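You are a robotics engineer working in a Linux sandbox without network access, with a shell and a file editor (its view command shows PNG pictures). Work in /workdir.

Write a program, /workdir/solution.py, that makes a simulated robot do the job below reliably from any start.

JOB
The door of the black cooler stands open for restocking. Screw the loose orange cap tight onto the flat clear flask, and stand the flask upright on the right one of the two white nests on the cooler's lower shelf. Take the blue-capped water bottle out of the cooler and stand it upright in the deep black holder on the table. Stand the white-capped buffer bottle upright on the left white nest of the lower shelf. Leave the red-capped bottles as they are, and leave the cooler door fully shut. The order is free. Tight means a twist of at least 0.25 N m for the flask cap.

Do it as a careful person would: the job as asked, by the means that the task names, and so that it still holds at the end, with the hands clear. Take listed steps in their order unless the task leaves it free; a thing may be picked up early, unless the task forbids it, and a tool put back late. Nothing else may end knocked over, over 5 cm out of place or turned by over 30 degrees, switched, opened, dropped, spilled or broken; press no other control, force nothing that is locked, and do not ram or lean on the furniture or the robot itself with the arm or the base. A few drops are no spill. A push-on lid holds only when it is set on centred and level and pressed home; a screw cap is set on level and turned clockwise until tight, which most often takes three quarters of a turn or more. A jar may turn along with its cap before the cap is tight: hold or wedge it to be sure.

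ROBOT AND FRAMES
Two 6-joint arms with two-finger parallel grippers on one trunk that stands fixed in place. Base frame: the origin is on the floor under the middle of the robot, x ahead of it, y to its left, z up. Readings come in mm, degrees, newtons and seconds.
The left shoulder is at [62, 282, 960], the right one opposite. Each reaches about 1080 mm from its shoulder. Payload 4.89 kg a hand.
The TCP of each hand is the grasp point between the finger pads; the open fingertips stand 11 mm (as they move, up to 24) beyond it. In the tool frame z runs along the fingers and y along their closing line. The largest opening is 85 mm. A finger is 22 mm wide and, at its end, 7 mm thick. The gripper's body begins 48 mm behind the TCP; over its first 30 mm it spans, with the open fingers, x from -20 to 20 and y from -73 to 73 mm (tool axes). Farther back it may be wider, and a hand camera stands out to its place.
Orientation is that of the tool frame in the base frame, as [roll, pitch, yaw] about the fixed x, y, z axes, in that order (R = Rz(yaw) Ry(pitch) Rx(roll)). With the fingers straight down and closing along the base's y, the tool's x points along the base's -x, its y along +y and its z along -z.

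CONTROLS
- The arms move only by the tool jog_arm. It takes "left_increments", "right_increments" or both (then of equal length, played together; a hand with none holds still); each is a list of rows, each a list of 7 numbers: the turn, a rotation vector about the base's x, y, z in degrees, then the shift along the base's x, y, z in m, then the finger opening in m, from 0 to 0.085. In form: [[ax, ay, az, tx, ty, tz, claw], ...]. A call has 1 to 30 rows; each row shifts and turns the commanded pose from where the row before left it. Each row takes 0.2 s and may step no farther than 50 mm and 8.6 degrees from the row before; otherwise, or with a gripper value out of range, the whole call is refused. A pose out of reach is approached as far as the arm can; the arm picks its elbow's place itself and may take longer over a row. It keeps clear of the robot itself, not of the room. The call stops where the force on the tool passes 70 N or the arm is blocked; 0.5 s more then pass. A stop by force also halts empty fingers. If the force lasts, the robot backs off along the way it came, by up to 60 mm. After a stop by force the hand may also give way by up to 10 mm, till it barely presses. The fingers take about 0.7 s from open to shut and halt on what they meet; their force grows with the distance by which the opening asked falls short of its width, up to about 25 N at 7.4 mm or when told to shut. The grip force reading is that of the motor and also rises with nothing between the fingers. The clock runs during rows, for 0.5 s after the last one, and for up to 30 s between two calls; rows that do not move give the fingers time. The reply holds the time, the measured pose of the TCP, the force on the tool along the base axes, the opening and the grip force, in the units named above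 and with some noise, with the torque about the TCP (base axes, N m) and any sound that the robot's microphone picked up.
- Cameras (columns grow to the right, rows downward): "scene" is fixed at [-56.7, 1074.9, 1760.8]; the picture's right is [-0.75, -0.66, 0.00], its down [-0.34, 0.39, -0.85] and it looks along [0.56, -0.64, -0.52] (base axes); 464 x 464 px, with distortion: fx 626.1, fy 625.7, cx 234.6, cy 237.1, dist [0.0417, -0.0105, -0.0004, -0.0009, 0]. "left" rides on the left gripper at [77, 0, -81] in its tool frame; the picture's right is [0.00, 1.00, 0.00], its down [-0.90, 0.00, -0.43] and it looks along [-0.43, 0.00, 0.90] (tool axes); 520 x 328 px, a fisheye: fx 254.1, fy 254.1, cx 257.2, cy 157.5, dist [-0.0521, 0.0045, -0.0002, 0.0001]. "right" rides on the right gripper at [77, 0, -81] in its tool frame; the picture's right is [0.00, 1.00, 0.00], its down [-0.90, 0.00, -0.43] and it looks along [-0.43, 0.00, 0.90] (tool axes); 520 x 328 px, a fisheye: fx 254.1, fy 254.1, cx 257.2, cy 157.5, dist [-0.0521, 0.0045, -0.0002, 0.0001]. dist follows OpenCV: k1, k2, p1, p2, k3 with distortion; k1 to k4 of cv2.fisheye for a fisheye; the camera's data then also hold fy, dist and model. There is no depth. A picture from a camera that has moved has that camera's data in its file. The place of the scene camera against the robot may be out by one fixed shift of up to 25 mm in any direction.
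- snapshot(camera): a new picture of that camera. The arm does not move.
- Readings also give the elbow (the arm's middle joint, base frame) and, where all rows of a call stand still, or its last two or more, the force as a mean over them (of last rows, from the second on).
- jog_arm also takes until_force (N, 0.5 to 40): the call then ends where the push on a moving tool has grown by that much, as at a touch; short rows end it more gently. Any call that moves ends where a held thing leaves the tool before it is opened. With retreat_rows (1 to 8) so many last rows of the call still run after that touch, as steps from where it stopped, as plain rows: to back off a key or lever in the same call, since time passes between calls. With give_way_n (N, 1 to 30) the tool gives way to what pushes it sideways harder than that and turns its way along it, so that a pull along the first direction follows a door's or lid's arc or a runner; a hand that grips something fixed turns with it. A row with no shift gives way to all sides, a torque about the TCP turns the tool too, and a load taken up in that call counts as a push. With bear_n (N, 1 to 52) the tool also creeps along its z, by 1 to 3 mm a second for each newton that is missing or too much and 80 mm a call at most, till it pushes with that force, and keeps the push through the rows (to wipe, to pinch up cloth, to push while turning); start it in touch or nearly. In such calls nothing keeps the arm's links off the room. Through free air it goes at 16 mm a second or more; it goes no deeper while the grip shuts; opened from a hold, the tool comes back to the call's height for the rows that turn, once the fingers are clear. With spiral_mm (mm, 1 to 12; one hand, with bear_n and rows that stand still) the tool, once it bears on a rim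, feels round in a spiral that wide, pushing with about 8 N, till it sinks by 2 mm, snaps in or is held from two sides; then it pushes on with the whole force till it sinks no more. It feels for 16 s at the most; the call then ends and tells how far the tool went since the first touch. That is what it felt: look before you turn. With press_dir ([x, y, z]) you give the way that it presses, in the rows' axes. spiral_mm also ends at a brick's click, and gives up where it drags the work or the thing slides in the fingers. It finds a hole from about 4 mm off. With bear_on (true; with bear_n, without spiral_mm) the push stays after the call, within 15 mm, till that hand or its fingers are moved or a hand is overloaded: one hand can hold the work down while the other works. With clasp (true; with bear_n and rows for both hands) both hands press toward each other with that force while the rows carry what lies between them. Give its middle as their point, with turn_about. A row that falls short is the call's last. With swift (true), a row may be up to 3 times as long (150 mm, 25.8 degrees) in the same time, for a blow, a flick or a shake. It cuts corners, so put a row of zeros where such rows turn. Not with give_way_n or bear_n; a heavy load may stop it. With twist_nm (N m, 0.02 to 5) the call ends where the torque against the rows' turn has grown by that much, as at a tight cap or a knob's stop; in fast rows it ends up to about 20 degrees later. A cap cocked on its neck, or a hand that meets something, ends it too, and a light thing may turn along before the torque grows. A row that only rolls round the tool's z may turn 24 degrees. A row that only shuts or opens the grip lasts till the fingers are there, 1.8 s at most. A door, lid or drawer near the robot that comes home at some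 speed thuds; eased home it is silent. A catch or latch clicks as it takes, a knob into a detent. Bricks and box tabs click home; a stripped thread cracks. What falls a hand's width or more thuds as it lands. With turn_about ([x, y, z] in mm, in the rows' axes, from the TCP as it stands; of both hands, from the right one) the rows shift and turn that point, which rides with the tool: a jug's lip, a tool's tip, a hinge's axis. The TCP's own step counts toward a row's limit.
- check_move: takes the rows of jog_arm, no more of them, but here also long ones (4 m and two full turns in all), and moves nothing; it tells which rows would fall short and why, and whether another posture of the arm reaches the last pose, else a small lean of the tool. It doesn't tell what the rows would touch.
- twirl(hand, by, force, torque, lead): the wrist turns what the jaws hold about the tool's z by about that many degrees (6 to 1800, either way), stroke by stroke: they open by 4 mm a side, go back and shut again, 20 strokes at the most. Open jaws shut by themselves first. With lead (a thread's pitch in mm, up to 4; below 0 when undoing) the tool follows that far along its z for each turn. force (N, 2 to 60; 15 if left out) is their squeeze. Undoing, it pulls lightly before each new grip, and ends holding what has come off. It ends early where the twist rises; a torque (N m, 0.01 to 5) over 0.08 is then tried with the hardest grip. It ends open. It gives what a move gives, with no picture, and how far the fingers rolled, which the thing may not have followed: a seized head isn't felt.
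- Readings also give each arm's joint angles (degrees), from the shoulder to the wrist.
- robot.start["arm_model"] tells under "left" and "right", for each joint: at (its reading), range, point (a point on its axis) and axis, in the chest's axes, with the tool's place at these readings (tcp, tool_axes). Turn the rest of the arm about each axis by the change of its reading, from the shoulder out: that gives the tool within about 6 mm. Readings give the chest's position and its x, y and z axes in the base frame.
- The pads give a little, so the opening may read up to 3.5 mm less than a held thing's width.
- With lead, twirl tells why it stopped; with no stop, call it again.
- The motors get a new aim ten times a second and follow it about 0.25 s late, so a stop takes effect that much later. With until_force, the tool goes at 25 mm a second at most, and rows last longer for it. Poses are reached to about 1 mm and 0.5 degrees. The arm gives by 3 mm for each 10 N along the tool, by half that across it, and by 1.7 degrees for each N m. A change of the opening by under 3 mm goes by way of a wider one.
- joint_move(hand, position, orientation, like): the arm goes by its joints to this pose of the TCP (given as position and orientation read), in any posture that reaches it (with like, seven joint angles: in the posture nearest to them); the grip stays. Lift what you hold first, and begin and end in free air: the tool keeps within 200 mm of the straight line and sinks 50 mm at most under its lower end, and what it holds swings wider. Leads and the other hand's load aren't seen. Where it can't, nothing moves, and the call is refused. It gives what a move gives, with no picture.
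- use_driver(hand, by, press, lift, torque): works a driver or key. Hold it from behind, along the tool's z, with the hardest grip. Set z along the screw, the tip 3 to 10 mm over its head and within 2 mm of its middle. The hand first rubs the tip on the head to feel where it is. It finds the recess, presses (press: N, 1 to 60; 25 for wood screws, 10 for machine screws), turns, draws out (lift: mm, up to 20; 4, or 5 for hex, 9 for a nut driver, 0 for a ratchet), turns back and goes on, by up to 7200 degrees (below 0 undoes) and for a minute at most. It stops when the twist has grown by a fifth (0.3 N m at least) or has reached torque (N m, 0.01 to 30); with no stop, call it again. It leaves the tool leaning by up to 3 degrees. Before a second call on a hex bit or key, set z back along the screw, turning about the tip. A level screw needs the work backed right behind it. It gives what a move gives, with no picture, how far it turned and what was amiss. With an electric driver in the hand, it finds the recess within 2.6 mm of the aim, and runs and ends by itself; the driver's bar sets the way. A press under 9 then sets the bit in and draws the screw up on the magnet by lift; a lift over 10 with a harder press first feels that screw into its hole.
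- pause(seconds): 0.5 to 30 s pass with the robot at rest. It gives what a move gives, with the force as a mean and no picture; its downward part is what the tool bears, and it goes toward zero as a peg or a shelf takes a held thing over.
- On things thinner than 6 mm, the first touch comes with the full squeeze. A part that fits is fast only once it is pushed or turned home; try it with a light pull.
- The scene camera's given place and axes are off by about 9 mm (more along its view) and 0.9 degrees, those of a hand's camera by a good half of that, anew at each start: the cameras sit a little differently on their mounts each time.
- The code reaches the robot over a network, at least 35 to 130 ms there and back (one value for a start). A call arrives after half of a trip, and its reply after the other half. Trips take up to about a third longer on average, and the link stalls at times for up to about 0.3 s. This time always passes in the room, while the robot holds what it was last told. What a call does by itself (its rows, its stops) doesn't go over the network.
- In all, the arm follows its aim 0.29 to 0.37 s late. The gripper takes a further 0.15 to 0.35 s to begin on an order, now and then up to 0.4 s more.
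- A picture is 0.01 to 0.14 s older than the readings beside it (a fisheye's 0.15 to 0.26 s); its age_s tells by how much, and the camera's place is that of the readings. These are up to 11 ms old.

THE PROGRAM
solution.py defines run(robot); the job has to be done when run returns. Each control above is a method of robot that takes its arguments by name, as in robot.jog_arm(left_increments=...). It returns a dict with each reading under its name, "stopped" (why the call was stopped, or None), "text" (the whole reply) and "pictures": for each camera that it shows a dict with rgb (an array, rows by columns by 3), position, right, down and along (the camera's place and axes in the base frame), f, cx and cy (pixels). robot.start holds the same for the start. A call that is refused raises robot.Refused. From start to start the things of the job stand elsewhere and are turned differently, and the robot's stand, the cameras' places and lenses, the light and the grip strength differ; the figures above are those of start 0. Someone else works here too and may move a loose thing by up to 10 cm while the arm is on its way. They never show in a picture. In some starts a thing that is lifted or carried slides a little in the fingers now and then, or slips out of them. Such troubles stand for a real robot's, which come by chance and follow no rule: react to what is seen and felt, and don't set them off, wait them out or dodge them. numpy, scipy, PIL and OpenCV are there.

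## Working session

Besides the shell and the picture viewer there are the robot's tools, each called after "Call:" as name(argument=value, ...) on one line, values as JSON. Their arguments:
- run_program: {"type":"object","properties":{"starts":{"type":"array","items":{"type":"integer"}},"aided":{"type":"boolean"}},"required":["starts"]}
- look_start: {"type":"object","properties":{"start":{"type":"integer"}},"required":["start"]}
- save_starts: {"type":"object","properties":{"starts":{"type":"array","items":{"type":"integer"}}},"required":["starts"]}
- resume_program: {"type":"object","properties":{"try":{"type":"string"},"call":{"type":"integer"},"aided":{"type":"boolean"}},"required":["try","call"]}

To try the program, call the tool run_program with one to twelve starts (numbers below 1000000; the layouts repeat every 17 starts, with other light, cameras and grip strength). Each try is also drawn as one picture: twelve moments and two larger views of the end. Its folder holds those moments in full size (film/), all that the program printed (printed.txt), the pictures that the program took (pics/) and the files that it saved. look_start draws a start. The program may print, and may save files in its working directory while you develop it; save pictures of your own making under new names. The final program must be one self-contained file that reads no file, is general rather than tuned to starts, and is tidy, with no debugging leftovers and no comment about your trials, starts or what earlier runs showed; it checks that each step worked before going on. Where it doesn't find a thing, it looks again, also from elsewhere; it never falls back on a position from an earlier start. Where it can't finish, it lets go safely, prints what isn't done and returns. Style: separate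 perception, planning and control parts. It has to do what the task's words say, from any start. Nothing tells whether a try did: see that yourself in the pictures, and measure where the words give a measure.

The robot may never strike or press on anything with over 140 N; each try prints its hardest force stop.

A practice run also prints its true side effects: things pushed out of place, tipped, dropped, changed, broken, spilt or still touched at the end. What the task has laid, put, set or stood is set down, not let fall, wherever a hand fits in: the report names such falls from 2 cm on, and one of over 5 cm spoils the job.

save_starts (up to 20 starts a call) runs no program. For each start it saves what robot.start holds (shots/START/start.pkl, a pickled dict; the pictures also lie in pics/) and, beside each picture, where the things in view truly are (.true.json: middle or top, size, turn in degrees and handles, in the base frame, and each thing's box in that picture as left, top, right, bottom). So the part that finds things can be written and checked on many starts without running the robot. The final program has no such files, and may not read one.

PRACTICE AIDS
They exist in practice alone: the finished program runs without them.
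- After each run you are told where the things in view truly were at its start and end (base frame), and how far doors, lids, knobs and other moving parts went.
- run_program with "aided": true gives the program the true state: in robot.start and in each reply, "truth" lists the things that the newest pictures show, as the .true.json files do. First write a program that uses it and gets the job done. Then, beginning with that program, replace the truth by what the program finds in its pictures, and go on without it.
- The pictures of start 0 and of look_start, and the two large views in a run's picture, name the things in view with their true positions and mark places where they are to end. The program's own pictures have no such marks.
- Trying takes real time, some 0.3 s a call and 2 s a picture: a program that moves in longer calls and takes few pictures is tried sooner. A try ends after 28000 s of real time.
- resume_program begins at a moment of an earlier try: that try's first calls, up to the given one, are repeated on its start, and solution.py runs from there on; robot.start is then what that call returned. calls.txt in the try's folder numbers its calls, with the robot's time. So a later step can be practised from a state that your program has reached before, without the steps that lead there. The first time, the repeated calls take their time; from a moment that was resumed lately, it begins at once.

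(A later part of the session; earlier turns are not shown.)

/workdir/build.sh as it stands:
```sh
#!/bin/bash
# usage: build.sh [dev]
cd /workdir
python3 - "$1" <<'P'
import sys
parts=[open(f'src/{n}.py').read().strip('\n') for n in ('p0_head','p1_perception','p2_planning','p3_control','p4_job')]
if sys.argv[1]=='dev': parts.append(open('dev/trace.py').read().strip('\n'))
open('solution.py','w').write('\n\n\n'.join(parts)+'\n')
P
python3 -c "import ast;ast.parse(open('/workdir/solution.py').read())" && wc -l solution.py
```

```bash
cd /workdir; cat src/p2_planning.py
```

```text
# ======================================================================================
# Planning
# ======================================================================================

# The arms are mirror images. Joints are listed as read; the third reading is always 0.
JOINT_RANGE = np.array([(-170, 170), (-95, 112), (-90, 90), (2, 164), (-66, 273), (-170, 170), (-175, 175)])
ARM_BASE = np.array([60.0, 420.0, 960.0])
UPPER_ARM, FOREARM, WRIST_OFFSET, WRIST_LENGTH, TOOL_LENGTH = 425.0, 392.0, 134.0, 100.0, 242.0
FLANGE_AXES = np.array([[-1.0, 0, 0], [0, 0, -1], [0, -1, 0]])
MIRROR = {"left": np.eye(3), "right": np.diag([1.0, -1.0, 1.0])}

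# Fixed obstacles as (low corner, high corner); things rest on the first two.
BENCH_BLOCKS = {
    "table": ((588, -450, 0), (1300, 1500, TABLE_Z)),
    "lower shelf": ((718, -300, 995), (1250, 190, NEST_Z)),
    "upper shelf": ((718, -300, 1306), (1250, 190, 1318)),
    "cooler left": ((698, 188, 800), (1250, 230, 1720)),
    "cooler right": ((698, -340, 800), (1250, -295, 1720)),
    "cooler base": ((698, -340, 800), (1250, 230, 890)),
    "red bottle": ((863, 108, 1000), (937, 182, 1185)),
    "incubator": ((590, 736, 800), (1300, 1500, 1800)),
    "incubator door": ((533, 718, 835), (595, 1500, 1800)),
}
ROBOT_BLOCKS = (((-160, -560, 640), (162, 560, 800)), ((-110, -30, 800), (-50, 30, 1500)),
                ((-110, -70, 1420), (40, 70, 1530)))
DOOR_BLOCKS = (((0, -32, 820), (578, 2, 1720)), ((520, 0, 890), (552, 45, 1030)))

OPEN = 85.0
HOVER_Z = 1030.0  # a downward hand clears everything on the table
TRAVEL_Z = 1165.0  # a level hand and its load clear everything on the table
AMPLE_CLEARANCE, LEAST_CLEARANCE, NO_WAY = 25.0, -3.0, -1000.0
FLASK_GRIP, BOTTLE_GRIP = (73.0, 9.0), (98.0, 5.0)  # height and pitch of the level hand
CAP_GRIP_HEIGHT = 159.0
FIRST_TURN = 168.0
HOOK_TILT = 14.0

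# The hands meet behind the mast, where the cooler's door is not in the way.
MEETING = Pose((-340, 180, 1020), pointing(80, 0, 180))
LEFT_FOLDED = np.array([0, -44, 0, 114, 70, 90, 0])
LEFT_BEHIND = np.array([145, -44, 0, 114, 70, 90, 0])
RIGHT_FOLDED = np.array([-10, -48, 0, 108, 60, 90, -10])
RIGHT_BEHIND = np.array([138, -48, 0, 108, 60, 90, 0])
RIGHT_READY = np.array([138, 0, 0, 110, 170, 120, 0])
LEFT_HUB = Pose((500, 430, 1170), downward(0))
LEFT_TUCKED = Pose((270, 290, 1200), downward(0))

# The left wrist flips over between its downward and its level work.
FLIP_START = Pose((400, 400, 1250), downward(0))
FLIP_JOINTS = ((-30, -35, 0, 115, 40, 25, 0), (-30, -35, 0, 115, 15, -25, 0))
FLIP_END = Pose((480, 330, 1200), pointing(0, 25))

# Where the left camera looks from; all but the first are in the bench frame.
BENCH_LOOKOUTS = [Pose((520, 130, 1250), pointing(-20, 62, 180)), Pose((480, 60, 1270), pointing(-10, 58, 180)),
                  Pose((540, 200, 1230), pointing(-25, 62, 180))]
COOLER_LOOKOUT = Pose((620, -20, 1230), pointing(-10, 70, 180))
COOLER_CORNER = Pose((560, 200, 1230), pointing(-10, 80, 180))
TABLE_LOOKOUTS = [Pose((640, 480, 1150), downward(0)), Pose((760, 520, 1090), downward(-80)),
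                  Pose((790, 480, 1080), downward(0)), Pose((770, 460, 1090), downward(90))]
LEVEL_LOOKOUTS = [Pose((590, 400, TRAVEL_Z), pointing(0, 20)), Pose((600, 560, TRAVEL_Z), pointing(0, 20)),
                  Pose((600, 60, TRAVEL_Z), pointing(-15, 10)), Pose((615, -60, TRAVEL_Z), pointing(-5, 10))]
LEFT_ASIDE = Pose((680, 570, TRAVEL_Z), pointing(0, 10))

Block = namedtuple("Block", "pose half rounding kind")
Option = namedtuple("Option", "plan penalty")


def solve_arm(hand, pose, flipped=False):
    """Joint angles for a tool pose with the elbow up; None when out of reach."""
    mirror = MIRROR[hand]
    axes = mirror @ pose.axes @ mirror
    wrist = mirror @ pose.position - TOOL_LENGTH * axes[:, 2] - ARM_BASE
    radius = np.hypot(*wrist[:2])
    if radius <= WRIST_OFFSET:
        return None
    azimuth = heading(wrist) + np.degrees(np.arcsin(WRIST_OFFSET / radius))
    axes, wrist = turn(EZ, -azimuth) @ axes, turn(EZ, -azimuth) @ wrist
    sign = -1 if flipped else 1
    bend = sign * np.degrees(np.arccos(np.clip(-axes[1, 2], -1, 1)))
    pitch = np.degrees(np.arctan2(-sign * axes[0, 2], -sign * axes[2, 2]))
    x, _, z = wrist - WRIST_LENGTH * turn(EY, pitch)[:, 0]
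    cosine = (x * x + z * z - UPPER_ARM ** 2 - FOREARM ** 2) / (2 * UPPER_ARM * FOREARM)
    if abs(cosine) > 1:
        return None
    elbow = np.arccos(cosine)
    lift = np.degrees(np.arctan2(x, z) - np.arctan2(FOREARM * np.sin(elbow), UPPER_ARM + FOREARM * cosine))
    elbow = np.degrees(elbow)
    rest = (turn(EY, pitch) @ turn(EX, bend) @ FLANGE_AXES).T @ axes
    return np.array([wrap(-azimuth), lift, 0, elbow, wrap(lift + elbow - pitch - 103.5) + 103.5, bend,
                     -heading(rest[:, 0])])


def arm_frames(hand, joints):
    """The tool pose and the points of the arm from the shoulder to the wrist."""
    swivel, pitch = turn(EZ, -joints[0]), turn(EY, joints[1] + joints[3] - joints[4])
    elbow = UPPER_ARM * turn(EY, joints[1])[:, 2]
    wrist = elbow + FOREARM * turn(EY, joints[1] + joints[3])[:, 2]
    points = np.array([-138 * EY, elbow - 138 * EY, elbow - 7 * EY, wrist - 7 * EY, wrist - WRIST_OFFSET * EY,
                       wrist - WRIST_OFFSET * EY + WRIST_LENGTH * pitch[:, 0]]) @ swivel.T + ARM_BASE
    axes = swivel @ pitch @ turn(EX, joints[5]) @ FLANGE_AXES @ turn(EZ, -joints[6])
    mirror = MIRROR[hand]
    return Pose(mirror @ (points[-1] + TOOL_LENGTH * axes[:, 2]), mirror @ axes @ mirror), points @ mirror


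def is_downward(pose):
    return pose.axes[2, 2] < -0.8


def held_load(thing, grasp):
    """How a thing will sit in the hand once the fingers have centred and squared it."""
    yaw = thing.pose.yaw if is_downward(grasp) else heading(grasp.axes[:, 2])
    in_hand = grasp.inverse() @ upright(thing.pose.position, yaw)
    return Load(thing, in_hand.shifted(-in_hand.position[1] * EY), thing.grip_width)


def joint_margin(joints):
    return min((joints - JOINT_RANGE[:, 0]).min(), (JOINT_RANGE[:, 1] - joints).min(), abs(joints[5]) - 10)


def straight_path(poses, step=45.0, swing=12.0):
    """Poses at short intervals along straight lines through the given ones."""
    path = [poses[0]]
    for start, end in zip(poses, poses[1:]):
        rotation = rotation_between(start.axes, end.axes)
        angle = np.linalg.norm(rotation)
        count = int(np.ceil(max(start.distance(end) / step, angle / swing, 1)))
        path += [Pose(start.position + (end.position - start.position) * share,
                      turn(unit(rotation), angle * share) @ start.axes if angle > 1e-6 else start.axes)
                 for share in np.arange(1, count + 1) / count]
    return path


def joint_path(hand, joint_sets, swing=6.0):
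    """Tool poses along straight lines in joint space."""
    return [arm_frames(hand, joints)[0] for start, end in zip(joint_sets, joint_sets[1:])
            for joints in np.linspace(start, end, int(np.abs(np.subtract(end, start)).max() / swing) + 2)[1:]]


def capsules(*items):
    """Rows of (x, y, z, radius) for spheres that fill (start, end, radius, count) capsules."""
    return np.vstack([np.column_stack([np.linspace(start, end, count), np.full(count, radius)])
                      for start, end, radius, count in items])


def block_between(frame, low, high, kind, rounding=0.0):
    return Block(frame @ Pose(np.add(low, high) / 2), np.subtract(high, low) / 2, rounding, kind)


def block_distance(block, spheres):
    excess = np.abs(block.pose.inward(spheres[:, :3])) - block.half
    flat = excess[:, :2] + block.rounding
    level = np.linalg.norm(np.maximum(flat, 0), axis=1) + np.minimum(flat.max(1), 0) - block.rounding
    apart = np.hypot(np.maximum(level, 0), np.maximum(excess[:, 2], 0))
    return apart + np.minimum(np.maximum(level, excess[:, 2]), 0) - spheres[:, 3]


class Planner:
    """Chooses among ways to do a step by the room that the arm has on each."""

    def __init__(self, scene):
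        self.scene = scene

    # ---- clearance ----

    def _blocks(self, besides, with_door):
        scene, origin = self.scene, Pose((0, 0, 0))
        blocks = [block_between(scene.bench, *corners, "support" if index < 2 else "wall")
                  for index, corners in enumerate(BENCH_BLOCKS.values())]
        blocks += [block_between(origin, *corners, "wall") for corners in ROBOT_BLOCKS]
        if with_door:
            blocks += [block_between(scene.door(scene.door_angle), *c, "wall") for c in DOOR_BLOCKS]
        for thing in scene.things:
            if thing.pose is not None and thing not in besides:
                blocks += [block_between(thing.pose, (-length / 2, -width / 2, 0), (length / 2, width / 2, height),
                                         "support" if thing is scene.holder else "wall", rounding)
                           for length, width, height, rounding in thing.blocks]
        return blocks

    def clearance(self, poses, flipped=False, opening=OPEN, load=None, besides=(), hand="left"):
        """The least room along a path, in mm; very low when a pose is out of reach."""
        opening = load.width if load else opening
        tip, finger = fingertip_reach(opening), opening / 2 + 5
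        gripper = capsules(((0, -50, -64), (0, 50, -64), 23, 6), ((45, 0, -115), (80, 0, -90), 24, 3),
                           *[((0, side * (finger + 6), -32), (0, side * 52, -50), 15, 2) for side in (-1, 1)])
        tips = capsules(*[((0, side * finger, tip - 9), (0, side * (finger + 4), -20), 11, 3) for side in (-1, 1)])
        carried = np.zeros((0, 4))
        if load:
            length, _, height, _ = load.thing.blocks[0]
            ends = load.in_hand.outward([(0, 0, min(length, height) / 2), (0, 0, max(height - length / 2, 8))])
            carried = capsules((*ends, length / 2, 3))
        links, fingers, loads, least = [], [], [], np.inf
        for pose in straight_path(poses):
            joints = solve_arm(hand, pose, flipped)
            if joints is None or joint_margin(joints) < 4:
                return NO_WAY
            shoulder, elbow, forearm, wrist, knuckle, flange = arm_frames(hand, joints)[1]
            inner = capsules((shoulder, elbow, 56, 8), (elbow, forearm, 60, 3), (forearm, wrist, 44, 12))
            placed = [np.column_stack([pose.outward(s[:, :3]), s[:, 3]]) for s in (gripper, tips, carried)]
            outer = np.vstack([capsules((flange - 20 * pose.axes[:, 2], pose.outward((0, 0, -105)), 41, 7)), placed[0]])
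            gaps = np.linalg.norm(inner[:, None, :3] - outer[:, :3], axis=2) - inner[:, None, 3] - outer[:, 3]
            least = min(least, gaps.min() + 15, 3 * joint_margin(joints))
            across = unit(knuckle - wrist)
            links += [inner, outer, capsules((wrist - 25 * across, knuckle + 25 * across, 47, 8),
                                             (wrist, wrist, 66, 1), (knuckle, flange, 44, 4))]
            fingers.append(placed[1])
            loads.append(placed[2])
        links, fingers, loads = map(np.vstack, (links, fingers, loads))
        everything = np.vstack([links, fingers, loads])
        for block in self._blocks(besides, with_door=hand == "left"):
            least = min(least, block_distance(block, links if block.kind == "support" else everything).min())
        return least

    def _room_at(self, spot):
        """The room round a thing that stands at a spot of the table."""
        foot = np.array([[*spot.position + 20 * EZ, 45]])
        return min(block_distance(block, foot)[0] for block in self._blocks([], False)[1:])

    @staticmethod
    def choose(options, clearance, what):
        """The plan with the best balance of room and preference."""
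        best, best_score = None, -np.inf
        for plan, penalty in sorted(options, key=lambda option: option.penalty):
            if AMPLE_CLEARANCE - penalty <= best_score:
                break
            room = clearance(plan)
            if room >= LEAST_CLEARANCE and min(room, AMPLE_CLEARANCE) - penalty > best_score:
                best, best_score = plan, min(room, AMPLE_CLEARANCE) - penalty
        if best is None:
            raise Unfinished(f"there is no clear way to {what}")
        return best

    # ---- work from above ----

    def cap_grasp(self):
        cap = self.scene.cap
        position = cap.pose.position + 26 * EZ
        options = [Option(Pose(position, downward(yaw)), abs(yaw) / 60) for yaw in range(-150, 181, 10)]
        return self.choose(options, lambda grasp: self.clearance(
            [grasp.at_height(HOVER_Z), grasp], opening=50, besides=[cap]), "pick up the cap")

    def cap_on_neck(self, yaw, lean, tilt=0.0, slide=0.0, rise=0.0):
        """A pose of the cap over the neck, dipped on its side toward the lean and slid that way."""
        neck = self.scene.flask.pose.position + FLASK_HEIGHT * EZ
        return Pose(neck + slide * lean + rise * EZ, turn(np.cross(EZ, lean), tilt) @ turn(EZ, yaw))

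    def hooking(self, load):
        """The cap's yaw and the side to dip, with the fingers closing along the oval neck."""
        flask = self.scene.flask
        grip_yaw = (Pose((0, 0, 0), downward(0)) @ load.in_hand).yaw
        options = [Option((flask.pose.yaw + quarter + grip_yaw, side * flask.pose.axes[:, 0]),
                          abs(wrap(flask.pose.yaw + quarter)) / 60) for quarter in (-90, 90) for side in (-1, 1)]

        def room(plan):
            caps = [self.cap_on_neck(*plan, rise=50), self.cap_on_neck(*plan, HOOK_TILT, 4, 12),
                    self.cap_on_neck(*plan, HOOK_TILT, 4, -6), self.cap_on_neck(*plan, rise=-12)]
            return self.clearance([cap @ load.in_hand.inverse() for cap in caps], opening=29, besides=[flask])

        return self.choose(options, room, "set the cap on the flask")

    def neck_grasp(self, sweep):
        """A grasp of the cap on the flask that leaves room for a clockwise turn."""
        flask = self.scene.flask
        position = flask.pose.position + CAP_GRIP_HEIGHT * EZ

        def room(grasp):
            path = [grasp.turned(EZ, -angle, position) for angle in np.linspace(0, sweep, 5)]
            rolls = [solve_arm("left", pose) for pose in (path[0], path[-1])]
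            if any(roll is None for roll in rolls) or rolls[0][6] < rolls[1][6] - 1:
                return NO_WAY
            return self.clearance(path, opening=45, besides=[flask])

        options = [Option(Pose(position, downward(yaw)), abs(yaw - 30) / 60) for yaw in range(-60, 181, 15)]
        return self.choose(options, room, "take hold of the flask's cap")

    def hanging_path(self, low, load):
        """From a pose with the flask on the table up to the hub; the hand keeps its yaw."""
        hub = Pose(LEFT_HUB.position, low.axes)
        options = []
        for rise in (200, 160, 120, 80, 50):
            for side in (0, -70, 70):
                high = Pose(self.scene.bench.outward((660, 450 + side, 1170)), low.axes)
                options.append(Option([low, low.shifted(rise * EZ), high, hub], (200 - rise) / 30 + abs(side) / 35))
        return self.choose(options, lambda path: self.clearance(path, load=load), "lift the flask")

    def meeting(self, load):
        """The left hand's pose with the flask's flats between the right hand's fingers."""
        poses = [upright(MEETING.position - 62 * EZ, heading(MEETING.axes[:, 2]) + half) @ load.in_hand.inverse()
                 for half in (0, 180)]
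        return min(poses, key=lambda pose: abs(solve_arm("left", pose)[6] - 70))

    def parking(self, load):
        """The path that stands a hanging load where a level hand can take it up again."""
        bench, flask = self.scene.bench, self.scene.flask
        options = [Option(bench @ upright((x, y, TABLE_Z), yaw + half),
                          np.hypot(x - 820, y - 440) / 25 + abs(yaw) / 10
                          + abs(wrap(yaw + half + load.in_hand.inverse().yaw - 180)) / 120)
                   for x in (740, 780, 820, 860) for y in range(340, 641, 50)
                   for yaw in (-15, 0, 15) for half in (0, 180)]

        def room(spot):
            try:
                path = self.hanging_path(spot @ load.in_hand.inverse(), load)
            except Unfinished:
                return NO_WAY
            grasp = self._side_pose(flask, spot, wrap(spot.yaw, 180))
            return min(self.clearance(path, load=load), self._room_at(spot),
                       self.clearance(self.reach_path(grasp), flipped=True))

        spot = self.choose(options, room, f"set the {load.thing.name} down")
        return self.hanging_path(spot @ load.in_hand.inverse(), load)[::-1]

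    # ---- work from the side ----

    def _side_grip(self, thing):
        return FLASK_GRIP if thing is self.scene.flask else BOTTLE_GRIP

    def _side_pose(self, thing, pose, azimuth):
        height, pitch = self._side_grip(thing)
        return Pose(pose.position + height * EZ - 4 * turn(EZ, azimuth)[:, 0], pointing(azimuth, pitch))

    def holds_well(self, load):
        """Whether a load sits well enough in the level hand to be carried on."""
        grip, (height, pitch) = load.in_hand.inverse(), self._side_grip(load.thing)
        return grip.position[2] < height + 18 and abs(grip.pitch - pitch) < 14

    def righting(self, hand, load):
        """The hand's pose turned about its grip so that a swivelled load hangs upright."""
        righted = hand.turned(hand.axes[:, 1], hand.pitch - load.in_hand.inverse().pitch, hand.position)
        return righted if hand.pitch < righted.pitch - 6 and self.clearance([righted], True) > 0 else hand

    def outside(self, pose):
        """A pose drawn level out of the cooler, or raised above the table, to travel from."""
        if is_downward(pose):
            return pose.at_height(max(HOVER_Z, pose.position[2]))
        if pose.position[2] < NEST_Z + 40 or not self.scene.in_cooler(pose.outward((0, 0, 120))):
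            return pose.at_height(TRAVEL_Z)
        depth = self.scene.bench.inward(pose.position)[0] - 615
        return pose.shifted(-max(depth, 0) * unit(pose.axes[:, 2] * (1, 1, 0)))

    def reach_path(self, grasp):
        """The open hand's way from outside to a grasp, with stops to look from."""
        distances = (np.clip((HOVER_Z - grasp.position[2]) / 2, 0, 70),) if is_downward(grasp) else (105, 55)
        stops = [grasp.shifted(-distance * grasp.axes[:, 2]) for distance in distances]
        return [self.outside(stops[0]), *stops, grasp]

    def lift_path(self, grasp):
        """The loaded hand's way from a grasp: grasp, just above, outside."""
        above = grasp.shifted((30 if self.scene.in_cooler(grasp.position) else 60) * EZ)
        return [grasp, above, self.outside(above)]

    def route(self, start, end):
        """The level hand's way to an outside pose, round the cooler's corner."""
        sides = [self.scene.bench.inward(pose.position)[1] > 320 for pose in (start, end)]
        corner = self.scene.bench @ Pose((590, 320, TRAVEL_Z), pointing(0, end.pitch))
        return [self.outside(start), end] if sides[0] == sides[1] else [self.outside(start), corner, end]

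    def _visit_room(self, grasp, load):
        return min(self.clearance(self.reach_path(grasp), flipped=True, besides=[load.thing]),
                   self.clearance(self.lift_path(grasp), flipped=True, load=load, besides=[load.thing]))

    def side_grasp(self, thing):
        flask = thing is self.scene.flask
        usual = wrap(thing.pose.yaw, 180) if flask else -10 * self.scene.in_cooler(thing.pose.position)
        options = [Option(self._side_pose(thing, thing.pose, usual + swing), abs(swing) / (1 if flask else 6))
                   for swing in (range(-12, 13, 4) if flask else range(-40, 56, 5))]
        return self.choose(options, lambda grasp: self._visit_room(grasp, held_load(thing, grasp)),
                           f"pick up the {thing.name}")

    def placing(self, load, seat):
        """The path that stands a load on a seat; one that has swivelled may keep a slight lean."""
        grip = load.in_hand.inverse()
        usual = -12 * self.scene.in_cooler(seat.position) - heading(grip.axes[:, 2])
        swivel = round(np.clip(grip.pitch - self._side_grip(load.thing)[1], -7, 7))
        options = [Option(upright(seat.position, usual + swing) @ grip.turned(grip.axes[:, 1], lean, np.zeros(3)),
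                          abs(swing) / 6 + 2 * abs(lean))
                   for swing in range(-24, 37, 3) for lean in {0, swivel}]
        low = self.choose(options, lambda pose: self._visit_room(pose, load), f"set the {load.thing.name} down")
        return self.lift_path(low)[::-1]

    def stopover(self, load):
        """The path that stands a badly held load on a free spot of the table."""
        options = [Option(self.scene.bench @ Pose((x, y, TABLE_Z)), np.hypot(x - 760, y - 460) / 30)
                   for x in range(680, 890, 40) for y in range(320, 661, 40)]

        def room(spot):
            free = self._room_at(spot) - 10
            with suppress(Unfinished):
                if free > 0:
                    return min(free, self._visit_room(self.placing(load, spot)[-1], load))
            return NO_WAY

        return self.placing(load, self.choose(options, room, f"stand the {load.thing.name} on the table"))

    def next_to_carry(self, things):
        """The first of some things that can be both taken and set on its seat."""
        for thing in things:
            try:
                self.placing(held_load(thing, self.side_grasp(thing)), self.scene.seat(thing))
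                return thing
            except Unfinished as problem:
                reason = problem
        raise reason

    def holder_lookouts(self, hand, load):
        """Poses from which the holder shows beside the held bottle, best first."""
        holder = self.scene.holder.pose.position
        poses = [Pose(holder + turn(EZ, azimuth) @ (-ahead, aside, 150), pointing(azimuth, hand.pitch))
                 for aside in (-240, -200, 220) for ahead in (150, 190) for azimuth in (-10, 0, -20)]
        return [pose for pose in poses if self.clearance(
            self.route(hand, pose.at_height(TRAVEL_Z)) + [pose], flipped=True, load=load) > 10]

    # ---- the door ----

    def door_push(self, radius, steer, angle):
        """The right hand's pose with its shut fingertips on the outside of the door."""
        axes = self.scene.bench.axes @ pointing(10 + steer * angle, 20, 180)
        return Pose(self.scene.door(angle).outward((radius, 2, 1270)) - 24 * axes[:, 2], axes)

    def door_arc(self, start):
        """The pushing hand's pose as a function of the door's angle."""
        options = [Option(partial(self.door_push, radius, steer), (548 - radius) / 4 + (0.3 - steer) * 50)
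                   for radius in (548, 525, 500, 450) for steer in (0.3, 0.22, 0.15)]
        return self.choose(options, lambda push: self.clearance(
            [push(angle) for angle in np.linspace(start + 2, 2, 15)], opening=0, hand="right"), "push the door shut")
```

```bash
cd /workdir; cat src/p3_control.py
```

```text
# ======================================================================================
# Control
# ======================================================================================

STILL = (np.zeros(3), np.zeros(3))


class Slipped(Unfinished):
    """The held thing has left the fingers, or sits in them so badly that it must be taken anew."""


class Link:
    """The connection to the robot, with its latest readings."""

    def __init__(self, robot):
        self.robot, self.readings = robot, dict(robot.start)

    def call(self, control, **arguments):
        try:
            reply = getattr(self.robot, control)(**arguments)
        except self.robot.Refused as refusal:
            raise Unfinished(f"{control} was refused: {refusal}") from refusal
        self.readings.update(reply)
        return reply


class Arm:
    """One arm; every move is checked for its arrival and for its load."""

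    def __init__(self, link, hand):
        self.link, self.hand = link, hand
        self.mount = Mount()
        self.asked_opening = min(self.opening, OPEN)
        self.load = None

    def _reading(self, name):
        return np.array(self.link.readings[f"{self.hand}_{name}"], float)

    @property
    def pose(self):
        axes = Rotation.from_euler("xyz", self._reading("orientation"), degrees=True).as_matrix()
        return Pose(self._reading("position"), axes)

    @property
    def joints(self):
        return self._reading("joint angles")

    @property
    def opening(self):
        return float(self._reading("width"))

    @property
    def flipped(self):
        return self.joints[5] < 0

    @property
    def twist(self):
        """The torque that resists a clockwise turn, in N m."""
        return self._reading("ft_torque")[2]

    def _jog(self, rows, **guards):
        """Plays rows of (rotation, shift); tells whether a guard ended them."""
        increments = [[*map(float, rotation), *map(float, np.divide(shift, 1000)), self.asked_opening / 1000]
                      for rotation, shift in rows]
        stopped = self.link.call("jog_arm", **{f"{self.hand}_increments": increments}, **guards)["stopped"] or ""
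        if self.load and ("left the tool" in stopped or abs(self.opening - self.load.width) > 3.5):
            name = self.load.thing.name
            self.load = self.load._replace(width=self.opening) if self.opening > 8 else None
            raise Slipped(f"the {name} slipped in the fingers")
        if stopped and not (guards and "asked" in stopped):
            raise Unfinished(f"the {self.hand} arm was stopped ({stopped})")
        return bool(stopped)

    def _follow(self, poses, step, swing, settle, **guards):
        path = straight_path([self.pose, *poses], step, swing)
        rows = [(rotation_between(a.axes, b.axes), b.position - a.position) for a, b in zip(path, path[1:])]
        rows += [STILL] * settle
        return any(self._jog(rows[start:start + 30], **guards) for start in range(0, len(rows), 30))

    def _is_at(self, pose, distance, angle):
        here = self.pose
        return here.distance(pose) < distance and np.linalg.norm(rotation_between(here.axes, pose.axes)) < angle

    def move(self, *poses, step=40.0, swing=8.0):
        """Goes along straight lines through the poses."""
        if not all(self._is_at(pose, 2, 1) for pose in poses):
            self._follow(poses, step, swing, settle=2)
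        if not self._is_at(poses[-1], 3, 2) and self._is_at(poses[-1], 15, 8):
            self._follow(poses[-1:], step, swing, settle=2)
        if not self._is_at(poses[-1], 6, 4):
            raise Unfinished(f"the {self.hand} arm fell short of its aim")

    def swing(self, *targets):
        """Goes along straight lines in joint space through poses or joint angles."""
        joint_sets = [solve_arm(self.hand, t, self.flipped) if isinstance(t, Pose) else t for t in targets]
        if any(joints is None for joints in joint_sets):
            raise Unfinished(f"a pose is out of the {self.hand} arm's reach")
        self.move(*joint_path(self.hand, [self.joints, *joint_sets]), step=49.0, swing=8.5)

    def repose(self, joints):
        """Goes to joint angles in any posture."""
        pose = arm_frames(self.hand, joints)[0]
        orientation = Rotation.from_matrix(pose.axes).as_euler("xyz", degrees=True)
        self.link.call("joint_move", hand=self.hand, position=pose.position.tolist(),
                       orientation=orientation.tolist(), like=[float(angle) for angle in joints])
        if np.abs(self.joints - joints).max() > 6:
            raise Unfinished(f"the {self.hand} arm did not take the posture asked")

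    def touch(self, *poses, force, step=3.0):
        """Creeps through the poses; tells whether it met something."""
        met = self._follow(poses, step, 3.0, settle=0, until_force=force)
        if not met and not self._is_at(poses[-1], 2.5, 2):
            met = self._follow(poses[-1:], step, 3.0, settle=2, until_force=force)
        return met

    def screw(self, angle, rate, **guards):
        """Turns clockwise about the vertical; tells whether a guard ended the turn."""
        rows = [(-rate * EZ, np.zeros(3))] * round(angle / rate)
        return self._jog(rows + [STILL] * 2, **guards)

    def grip(self, opening):
        """Opens or shuts the fingers and returns the width between them."""
        if opening > 0:
            self.load = None
        if opening != self.asked_opening:
            self.asked_opening = opening
            self._jog([STILL] * 3)
        return self.opening

    def look(self):
        picture = self.link.call("snapshot", camera=self.hand)["pictures"][self.hand]
        return View(picture, self.pose, self.opening, self.mount)
```

```bash
cd /workdir; cat src/p4_job.py
```

```text
# ======================================================================================
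# The job
# ======================================================================================

ATTEMPTS = 5
TIGHT_TWIST, LEAST_TWIST = 0.36, 0.29  # N m: aimed at, and accepted when the fingers slip


class Job:
    """The steps of the job; each one checks its result and tries again where that can help."""

    def __init__(self, robot):
        link = Link(robot)
        self.left, self.right = Arm(link, "left"), Arm(link, "right")
        self.scene = Scene()
        self.planner = Planner(self.scene)
        self.taken_from = None
        self.cap_tight = self.door_shut = False

    def undone(self):
        scene = self.scene
        placed = [scene.holder.pose is not None and scene.is_seated(thing)
                  for thing in (scene.flask, scene.water, scene.buffer)]
        goals = ("the cap screwed tight", "the flask on the right nest", "the water bottle in the holder",
                 "the buffer bottle on the left nest", "the cooler door shut")
        return [goal for goal, met in zip(goals, (self.cap_tight, *placed, self.door_shut)) if not met]

    def _persist(self, step):
        """Tries a step until it works, clearing the hand after each mishap."""
        mishap = None
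        for _ in range(2 * ATTEMPTS):
            try:
                if mishap:
                    self.clear_hand()
                return step()
            except Unfinished as problem:
                print(f"Mishap: {problem}.")
                mishap = problem
        raise mishap

    # ---- looking ----

    def survey(self):
        """Finds the furniture, the door and the loose things, and calibrates the left camera."""
        left, scene = self.left, self.scene
        for lookout in BENCH_LOOKOUTS:
            left.move(lookout)
            cooler_views = [left.look()]
            if scene.find_bench(cooler_views):
                break
        else:
            raise Unfinished("the nests in the cooler were not found")
        left.move(scene.bench @ COOLER_LOOKOUT)
        cooler_views.append(left.look())
        left.move(scene.bench @ COOLER_CORNER)
        for shift in ((0, 0, 0), (-20, 25, 0), (0, -25, 15)):
            if scene.calibrate(cooler_views, [self._look_from(scene.bench @ lookout.shifted(shift))
                                              for lookout in TABLE_LOOKOUTS]):
                break
        else:
            raise Unfinished("the things on the table were not found")
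        if not scene.find_door(cooler_views):
            raise Unfinished("the cooler door was not found")
        scene.find(scene.water, cooler_views, scene.cooler_tiles())

    def _travel(self, pose):
        left = self.left
        if left.flipped:
            left.move(*self.planner.route(left.pose, pose))
        else:
            left.move(self.planner.outside(left.pose))
            left.swing(pose)

    def _look_from(self, pose):
        self._travel(pose)
        return self.left.look()

    def _locate(self, thing):
        """Searches for a thing whose place is not known."""
        lookouts = LEVEL_LOOKOUTS if self.left.flipped else TABLE_LOOKOUTS
        if thing.pose is None and not any(self.scene.track(thing, self._look_from(self.scene.bench @ lookout))
                                          for lookout in lookouts):
            raise Unfinished(f"the {thing.name} was not found")

    def _as_planned(self, thing, planned, view):
        """Whether a picture shows a thing, and all around it, where a plan has them."""
        scene = self.scene
        if scene.should_show(thing, view) and not scene.track(thing, view):
            thing.pose = None
        others_moved = scene.watch(view, besides=thing)
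        return (not others_moved and thing.pose is not None and thing.pose.distance(planned) < 6
                and abs(wrap(thing.pose.yaw - planned.yaw, 180)) * thing.oblong < 5)

    def _look_at_load(self, strict=False):
        """Notes how the load sits in the fingers and returns the view past it.

        With strict, a load that a level hand holds badly counts as slipped.
        """
        left = self.left
        view = left.look()
        seen = measure_in_hand(view, left.load)
        left.load = seen or left.load
        if strict and left.flipped and not (seen and self.planner.holds_well(seen)):
            raise Slipped(f"the {left.load.thing.name} slid too far in the fingers")
        return view.behind([(left.load.thing.shape, view.hand @ left.load.in_hand)])

    # ---- taking and setting down ----

    def _take(self, thing, choose_grasp, opening, width):
        """Reaches for a thing, looking again at every stop, and shuts the fingers on it."""
        left = self.left
        for _ in range(ATTEMPTS):
            left.grip(opening)
            self._locate(thing)
            planned, way_back = thing.pose, []
            *stops, grasp = self.planner.reach_path(choose_grasp())
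            self._travel(stops[0])
            for stop in stops:
                left.move(stop)
                way_back.insert(0, stop)
                if not self._as_planned(thing, planned, left.look()):
                    break
            else:
                met = left.touch(grasp.shifted(thing.pose.position - planned.position), force=8, step=5)
                if not met and abs(left.grip(0) - width) < 2.5:
                    left.load = held_load(thing, left.pose)._replace(width=left.opening)
                    self.taken_from, thing.pose = thing.pose, None
                    return
                left.grip(opening)
            left.move(*way_back)
        raise Unfinished(f"the {thing.name} could not be taken hold of")

    def _lift(self):
        """Lifts the load clear; one that has not come up with the hand is set back and let go."""
        left = self.left
        grasp, above, outside = self.planner.lift_path(left.pose)
        try:
            left.move(above, step=15)
            self._look_at_load(strict=True)
        except Slipped:
            if left.load:
                self._look_at_load()
                righted = self.planner.righting(left.pose, left.load)
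                left.touch(righted, righted.at_height(grasp.position[2] - 5), force=3)
                self._release(self.taken_from)
            raise
        left.move(outside, step=30)

    def _set_down(self, choose_path):
        """Lowers the load until its seat bears it, lets go and checks that it stands there."""
        left, thing = self.left, self.left.load.thing
        for _ in range(ATTEMPTS):
            planned, way_back = left.load, []
            *stops, low = choose_path()
            self._travel(stops[0])
            for stop in stops:
                if way_back and left.touch(stop, force=6, step=8):
                    break
                way_back.insert(0, stop)
                if self.scene.watch(self._look_at_load(strict=True)) or left.load is not planned:
                    break
            else:
                for aside in np.outer((0, 4, -4), low.axes[:, 1]):
                    left.move(stops[-1].shifted(aside))
                    met = left.touch(low.shifted(aside - 20 * EZ), force=3)
                    if met and left.pose.position[2] - low.position[2] < 12:
                        return self._release(low @ planned.in_hand)
            left.move(*way_back)
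        raise Unfinished(f"the {thing.name} could not be set down")

    def _release(self, seat):
        """Opens the fingers, draws back and sees where the thing stands."""
        left, thing = self.left, self.left.load.thing
        left.grip(OPEN)
        outside, lookout, *_ = self.planner.reach_path(left.pose)
        left.move(lookout, step=20)
        thing.pose = upright(seat.position, seat.yaw)
        if not self.scene.track(thing, left.look()):
            thing.pose = None
        left.move(outside)

    def clear_hand(self):
        """Leaves the left hand open and clear; what it holds is stood on a free spot of the table."""
        left, planner = self.left, self.planner
        if left.load:
            self._look_at_load()
            *stops, above, low = planner.stopover(left.load) if left.flipped else planner.parking(left.load)
            self._travel(stops[0])
            left.move(*stops)
            if not left.touch(above, low.shifted(-30 * EZ), force=3):
                raise Unfinished(f"the table was not felt under the {left.load.thing.name}")
            self._release(low @ left.load.in_hand)
        elif left.asked_opening == 0:
            left.grip(OPEN)
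            left.move(planner.reach_path(left.pose)[1], step=20)
        left.move(planner.outside(left.pose))

    # ---- the cap ----

    def cap_flask(self):
        """Screws the cap on tight and leaves the flask standing on the table."""
        self._persist(self._close_flask)

    def _close_flask(self):
        if self.scene.flask.top is COLLAR:
            self._seat_cap()
        if not self.cap_tight:
            self._lift_by_cap()
            self._tighten()
            self._set_down(lambda: self.planner.parking(self.left.load))

    def _seat_cap(self):
        left, scene, planner = self.left, self.scene, self.planner
        self._take(scene.cap, planner.cap_grasp, 50, scene.cap.grip_width)
        self._lift()
        for bias in (0, 0, 2, -2):
            self._locate(scene.flask)
            planned, (yaw, lean) = scene.flask.pose, planner.hooking(left.load)
            hover = (planner.cap_on_neck(yaw, lean) @ left.load.in_hand.inverse()).at_height(HOVER_Z)
            left.swing(hover)
            if not self._as_planned(scene.flask, planned, self._look_at_load()):
                continue
            if self._hook_cap(yaw, lean, bias):
                left.grip(45)
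                scene.flask.top = SEATED_TOP
                left.move(left.pose.at_height(HOVER_Z))
                return
            left.move(hover)
        raise Unfinished("the cap could not be set on the neck")

    def _hook_cap(self, yaw, lean, bias):
        """Dips one side of the cap over the neck, draws it home, levels it and presses it down."""
        left = self.left

        def at(tilt, slide, rise):
            return self.planner.cap_on_neck(yaw, lean, tilt, slide + bias, rise) @ left.load.in_hand.inverse()

        def rise_now(tilt, slide):
            return left.pose.position[2] - at(tilt, slide, 0).position[2]

        left.move(at(HOOK_TILT, 4, 12))
        left.touch(at(HOOK_TILT, 4, -7), force=2, step=2)
        rise = rise_now(HOOK_TILT, 4)
        left.move(at(HOOK_TILT, 4, rise + 1), at(HOOK_TILT, -3.5, rise + 1), at(10, -3.5, rise - 1.5),
                  at(0, -3, rise - 1), at(0, 0, rise - 2), step=1.5, swing=3.0)
        met = left.touch(at(0, 0, -20), force=3, step=2)
        seated = met and rise_now(0, 0) < -7.5
        if not seated:
            left.move(at(0, 0, 15), step=10)
        return seated

    def _lift_by_cap(self):
        """Starts the thread, lifts the flask by its cap and sees how it hangs."""
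        left, scene, flask = self.left, self.scene, self.scene.flask
        sweep = FIRST_TURN if flask.top is SEATED_TOP else 0
        self._take(flask, lambda: self.planner.neck_grasp(sweep), 45, scene.cap.grip_width)
        if sweep:
            left.screw(sweep, 12, bear_n=8, twist_nm=0.2)
        flask.top = SCREWED_TOP
        on_table = (left.pose @ left.load.in_hand).at_height(TABLE_Z)
        left.load = left.load._replace(in_hand=left.pose.inverse() @ on_table)
        left.move(left.pose.shifted(60 * EZ), step=15)
        for _ in range(3):
            view = left.look()
            if search([view], COLLAR, [self.taken_from]).quality > 0.6:
                flask.top, flask.pose = COLLAR, self.taken_from
                left.load = left.load._replace(thing=scene.cap, in_hand=left.load.in_hand @ Pose((0, 0, 143)))
                raise Unfinished("the cap did not catch the thread")
            hanging = measure_hanging(view, measure_in_hand(view, left.load) or left.load)
            if hanging:
                left.load = hanging
                return
            left.swing(left.pose.turned(EZ, 40, left.pose.position))
        raise Unfinished("the flask was lost from sight")

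    def _tighten(self):
        """Brings the flask to the right hand, which holds it while the left one twists the cap."""
        left, right = self.left, self.right
        left.move(*self.planner.hanging_path(left.pose.shifted(-60 * EZ), left.load)[1:], step=30)
        left.swing(LEFT_HUB)
        left.move(LEFT_TUCKED)
        left.swing(LEFT_FOLDED, LEFT_BEHIND)
        before = MEETING.shifted(-90 * MEETING.axes[:, 2])
        right.grip(75)
        right.move(Pose((300, -450, 1230), right.pose.axes))
        right.swing(RIGHT_FOLDED, RIGHT_BEHIND, RIGHT_READY, before)
        try:
            left.swing(self.planner.meeting(left.load).shifted((0, 60, 15)))
            self._look_at_load()
            left.move(self.planner.meeting(left.load))
            right.move(MEETING.shifted(-6 * MEETING.axes[:, 2]), step=20)
            if abs(right.grip(0) - self.scene.flask.grip_width) > 3:
                raise Unfinished("the right hand did not get hold of the flask")
            self._twist_tight()
        finally:
            right.grip(75)
            right.move(before)
            right.swing(RIGHT_READY, RIGHT_BEHIND)
            left.move(left.pose.shifted((0, 60, 15)))
            left.swing(LEFT_BEHIND, LEFT_FOLDED)
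            left.move(LEFT_TUCKED, LEFT_HUB)

    def _twist_tight(self):
        """Turns the cap in short strokes until it resists; the right hand holds the flask."""
        left, twists = self.left, []
        load, flask = left.load, left.pose @ left.load.in_hand
        grip_z = flask.position[2] + CAP_GRIP_HEIGHT
        left.load = None
        try:
            while not self.cap_tight and len(twists) < 60:
                unwind = 120 * (left.joints[6] < -160)
                if unwind or left.pose.position[2] > grip_z + 5:
                    left.grip(45)
                    left.swing(left.pose.turned(EZ, unwind, left.pose.position).at_height(grip_z))
                    left.grip(0)
                stopped = left.screw(8, 4, twist_nm=0.6)
                twists.append(left.twist)
                self.cap_tight = stopped or twists[-1] > TIGHT_TWIST or min(twists[-4:]) > LEAST_TWIST
        finally:
            left.load = Load(load.thing, left.pose.inverse() @ flask, left.grip(0))
        if not self.cap_tight:
            raise Unfinished("the cap did not come tight")

    # ---- the cooler ----

    def restock(self):
        """Carries the flask and the bottles to their seats with a level hand."""
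        left = self.left
        left.swing(FLIP_START)
        for joints in (*FLIP_JOINTS, solve_arm("left", FLIP_END, flipped=True)):
            left.repose(joints)
        self._persist(self._seat_goods)

    def _seat_goods(self):
        left, scene, planner = self.left, self.scene, self.planner
        goods = (scene.flask, scene.water, scene.buffer)
        for _ in range(ATTEMPTS):
            for thing in (scene.holder, *goods):
                self._locate(thing)
            misplaced = [thing for thing in goods if not scene.is_seated(thing)]
            if not misplaced:
                return
            thing = planner.next_to_carry(misplaced)
            self._take(thing, lambda: planner.side_grasp(thing), OPEN, thing.grip_width)
            self._lift()
            if thing is scene.water:
                self._sight_holder()
            self._set_down(lambda: planner.placing(left.load, scene.seat(thing)))
        raise Unfinished("the flask and the bottles did not all stay in place")

    def _sight_holder(self):
        """Looks at the holder past the held bottle."""
        left = self.left
        for lookout in self.planner.holder_lookouts(left.pose, left.load)[:3]:
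            self._travel(lookout.at_height(TRAVEL_Z))
            left.move(lookout)
            if self.scene.track(self.scene.holder, self._look_at_load(strict=True)):
                return

    def shut_door(self):
        """Pushes the door home with the right hand and feels that it stays shut."""
        right, scene, planner = self.right, self.scene, self.planner
        self._travel(scene.bench @ LEFT_ASIDE)
        start = scene.door_angle + 8
        push = planner.door_arc(start)
        joints = solve_arm("right", push(start))
        right.grip(0)
        right.swing(np.array([joints[0], *RIGHT_BEHIND[1:]]), joints)
        right.move(*map(push, np.arange(start, 5, -3)), push(5), step=15)
        for force in (12, 20, 30):
            right.touch(push(-2), force=force)
            right.move(push(5), step=15)
            if right.touch(push(-2), force=3) and right.pose.distance(push(0)) < 11:
                self.door_shut = True
                break
        right.move(push(5), push(5).shifted(-100 * scene.bench.axes[:, 0]), step=20)
        if not self.door_shut:
            raise Unfinished("the door did not stay shut")


def run(robot):
    job = Job(robot)
    try:
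        job.survey()
        job.cap_flask()
        job.restock()
        job.shut_door()
    except Unfinished as problem:
        with suppress(Unfinished):
            job.clear_hand()
        print(f"Stopped: {problem}. Not done: {', '.join(job.undone())}.")
    else:
        print("The job is done.")
```

```bash
cd /workdir; sed -n 220,250p src/p1_perception.py; cat dev/trace.py; cat dev/lg.sh; cat dev/ed.py; ./build.sh dev; ls runs | tail -20
```

```text
    return hits / max(seen, 0.6 * total)


def standing(pose, oblong=False):
    """The ways in which a thing can move on a level surface."""
    shifts = [Freedom(EX, None, 30.0), Freedom(EY, None, 30.0)]
    return shifts + [Freedom(EZ, pose.position, 20.0)] * oblong


def _motion_rates(points, rates, freedoms):
    return np.column_stack([rates @ axis if pivot is None else
                            (rates * np.cross(np.radians(axis), points - pivot)).sum(1)
                            for axis, pivot, _ in freedoms])


def adjust(targets, reaches=(5, 3, 2, 1.5), calibrate=False, in_hand=False):
    """Fits (views, shape, pose, freedoms) targets to their pictures and returns the poses.

    With calibrate, the camera mount is fitted along with them.
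    """
    poses = [target[2] for target in targets]
    starts = np.cumsum([6] + [len(target[3]) for target in targets])
    mount = targets[0][0][0].mount
    mount_spread = [6.0] * 3 + [0.7] * 3 if calibrate else [1e-4] * 6
    stiffness = 1 / np.square(mount_spread + [f.spread for target in targets for f in target[3]])
    moved = np.zeros(starts[-1])
    moved[:6] = mount.error * calibrate
    for reach in reaches:
        blocks = []
        for (views, shape, _, freedoms), pose, start in zip(targets, poses, starts):
            for view in views:


# ---------------- development trace (not part of the final program) ----------------
import pickle, sys, time, traceback
np.set_printoptions(precision=1, suppress=True, linewidth=200)
NAMES = {"orange cap": "flask cap", "flask": "culture flask", "water bottle": "sterile water bottle",
         "buffer bottle": "buffer bottle", "black holder": "deep plate holder seat"}
DEV = dict(n=0, truth={}, seen={}, views=[], job=None, log=None, t=0)
def log(*a):
    DEV["log"].write(f"[{DEV['n']} {DEV['t']:.0f}s] " + " ".join(str(x) for x in a) + "\n"); DEV["log"].flush()
def say(*a):
    log(*a); print(f"[{DEV['n']}]", *a)
def true_pose(name):
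    t = DEV["truth"].get(NAMES[name])
    if not t: return None
    if "top" in t: return upright(np.array(t["top"]) - [0, 0, 6], t["yaw"] + 90)
    return upright((*t["centre"][:2], t["foot_top_z"][0]), t["yaw"])
_call = Link.call
def call(self, control, **k):
    DEV["n"] += 1
    try: r = _call(self, control, **k)
    except Unfinished as e: say("REFUSED", e); raise
    DEV["t"] = r.get("t", DEV["t"])
    job = DEV["job"]
    who = [f.name for f in traceback.extract_stack() if f.name in vars(Job)][-1:]
    h = "right" if "right_increments" in k else "left"
    log(control, *who, {a: b for a, b in k.items() if "increments" not in a and a not in ("like", "position", "orientation")}, h[0], r.get(h + "_position"), "w", r.get(h + "_width"),
        "F", r.get(h + "_ft_force"), "T", r.get(h + "_ft_torque"), "q6", r.get(h + "_joint angles", [0])[-1], (r["stopped"] or "")[:90], *[l for l in r["text"].split("\n") if l.startswith("heard")])
    if r["stopped"] and "asked" not in r["stopped"]: say("STOP", *who, r["stopped"][:110])
    if "heard" in r["text"] and "thud" in r["text"]: say("THUD", *who)
    if control == "snapshot": DEV["picture"] = r["pictures"][k["camera"]]
    hand = job.left.pose
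    DEV["truth"] = {t["name"]: t for t in r.get("truth") or []}
    for name, tn in NAMES.items():
        t = DEV["truth"].get(tn)
        if not t: continue
        c = np.array(t.get("centre") or t.get("top")); rel = hand.inward(c); tilt = t.get("tilt", 0)
        if name in DEV["seen"]:
            c0, rel0, tilt0 = DEV["seen"][name]
            if np.abs(c - c0).max() > 3:
                if np.linalg.norm(rel) < 110 and job.left.asked_opening == 0:
                    if np.abs(rel - rel0).max() > 3.5 and np.linalg.norm(rel0) < 110: say("SLID", *who, name, np.round(rel0), "->", np.round(rel), "tilt", tilt0, "->", tilt, "z", c[2])
                elif not (name == "orange cap" and job.scene.flask.top is not COLLAR):
                    say("MOVED", *who, name, c0, "->", c, "yaw", t["yaw"], "tilt", tilt, "hand", np.round(hand.position))
        DEV["seen"][name] = (c, rel, tilt)
    return r
Link.call = call
_view = Arm.look
def view(self):
    v = _view(self); picture = DEV["picture"]
    DEV["views"].append(dict(n=DEV["n"], hand=self.hand, tcp=v.hand.position, R=v.hand.axes, w=v.opening, mount=self.mount.error.copy(), truth=list(DEV["truth"].values()),
        load=self.load and (self.load.thing.name, self.load.in_hand.position, self.load.in_hand.axes), **{a: b for a, b in picture.items() if a != "rgb"}))
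    return v
Arm.look = view
_search = search
def search(*a, **k):
    m = _search(*a, **k); DEV["q"] = round(float(m.quality), 2); return m
_find = Scene.find
def find(self, thing, views, guesses, *a):
    ok = _find(self, thing, views, guesses, *a); p = true_pose(thing.name)
    e = None if not ok or p is None else np.append(thing.pose.position - p.position, wrap(thing.pose.yaw - p.yaw, 180) * thing.oblong)
    log("   find", thing.name, ok, "q", DEV["q"], "guesses", len(guesses), "err", e)
    if e is not None and np.abs(e).max() > 6: say("BADFIND", thing.name, e, DEV["q"])
    return ok
Scene.find = find
def wrap_measure(f, tag):
    def g(v, load):
        r = f(v, load); p = true_pose(load.thing.name)
        if r is None: say(tag, "None", load.thing.name)
        else:
            w = v.hand @ r.in_hand; t = DEV["truth"].get(NAMES[load.thing.name])
            half = {"flask": 78, "orange cap": 8.5}.get(load.thing.name, 88)
            (say if r is not load and tag == "in_hand" else log)("   ", tag, load.thing.name, "change", r.in_hand.position - load.in_hand.position, "tilt %.1f" % (w.pitch + 90),
                *(["err", w.outward((0, 0, half)) - t["centre"], "true tilt", t["tilt"], "yaw err %.1f" % wrap(w.yaw - p.yaw, 180)] if p else []))
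        return r
    return g
measure_in_hand = wrap_measure(measure_in_hand, "in_hand"); measure_hanging = wrap_measure(measure_hanging, "hanging")
_hook = Job._hook_cap
def hook(self, *a):
    ok = _hook(self, *a)
    (log if ok else say)("hook", ok, a[2], "z %.1f" % ((self.left.pose @ self.left.load.in_hand).position[2] - 956)); return ok
Job._hook_cap = hook
_init = Job.__init__
def init(self, robot):
    _init(self, robot); DEV["job"] = self
Job.__init__ = init
_run = run
def run(robot):
    DEV["log"] = open("log.txt", "w"); t0 = time.process_time()
    try: _run(robot)
    finally:
        pickle.dump(DEV["views"], open("views.pkl", "wb"))
        print("calls", DEV["n"], "t", DEV["t"], "cpu %.0f" % (time.process_time() - t0))
#!/bin/bash
# lg.sh run from to
awk -v a=$2 -v b=$3 '{n=substr($1,2)+0} n>=a && n<=b' /workdir/runs/$1*/log.txt | grep -v snapshot | sed 's/jog_arm //; s/stopped in row [0-9]* (.* hand): //; s/the force on the tool changed by as much[^h]*\(h[^e][^h]*\)*/TOUCH /; s/ {} / /; s/ q6 [-0-9.]*//' | cut -c1-190
def sub(f,a,b,n=1):
    f='/workdir/'+f;s=open(f).read(); assert s.count(a)>=1,(f,a); assert n==0 or s.count(a)==n,(f,a,s.count(a)); open(f,'w').write(s.replace(a,b))
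def between(f,a,b,new):
    f='/workdir/'+f;s=open(f).read(); i=s.index(a); j=s.index(b,i) if b else len(s); open(f,'w').write(s[:i]+new+s[j:])
P0,P1,P2,P3,P4='src/p0_head.py','src/p1_perception.py','src/p2_planning.py','src/p3_control.py','src/p4_job.py'
1696 solution.py
020_start14
020_start15
020_start16
020_start20
021_start12
021_start13
021_start15
022_start21
022_start22
022_start23
022_start24
022_start25
022_start26
022_start27
022_start28
023_start28
024_start28
025_start28
026_start28
027_start28
```

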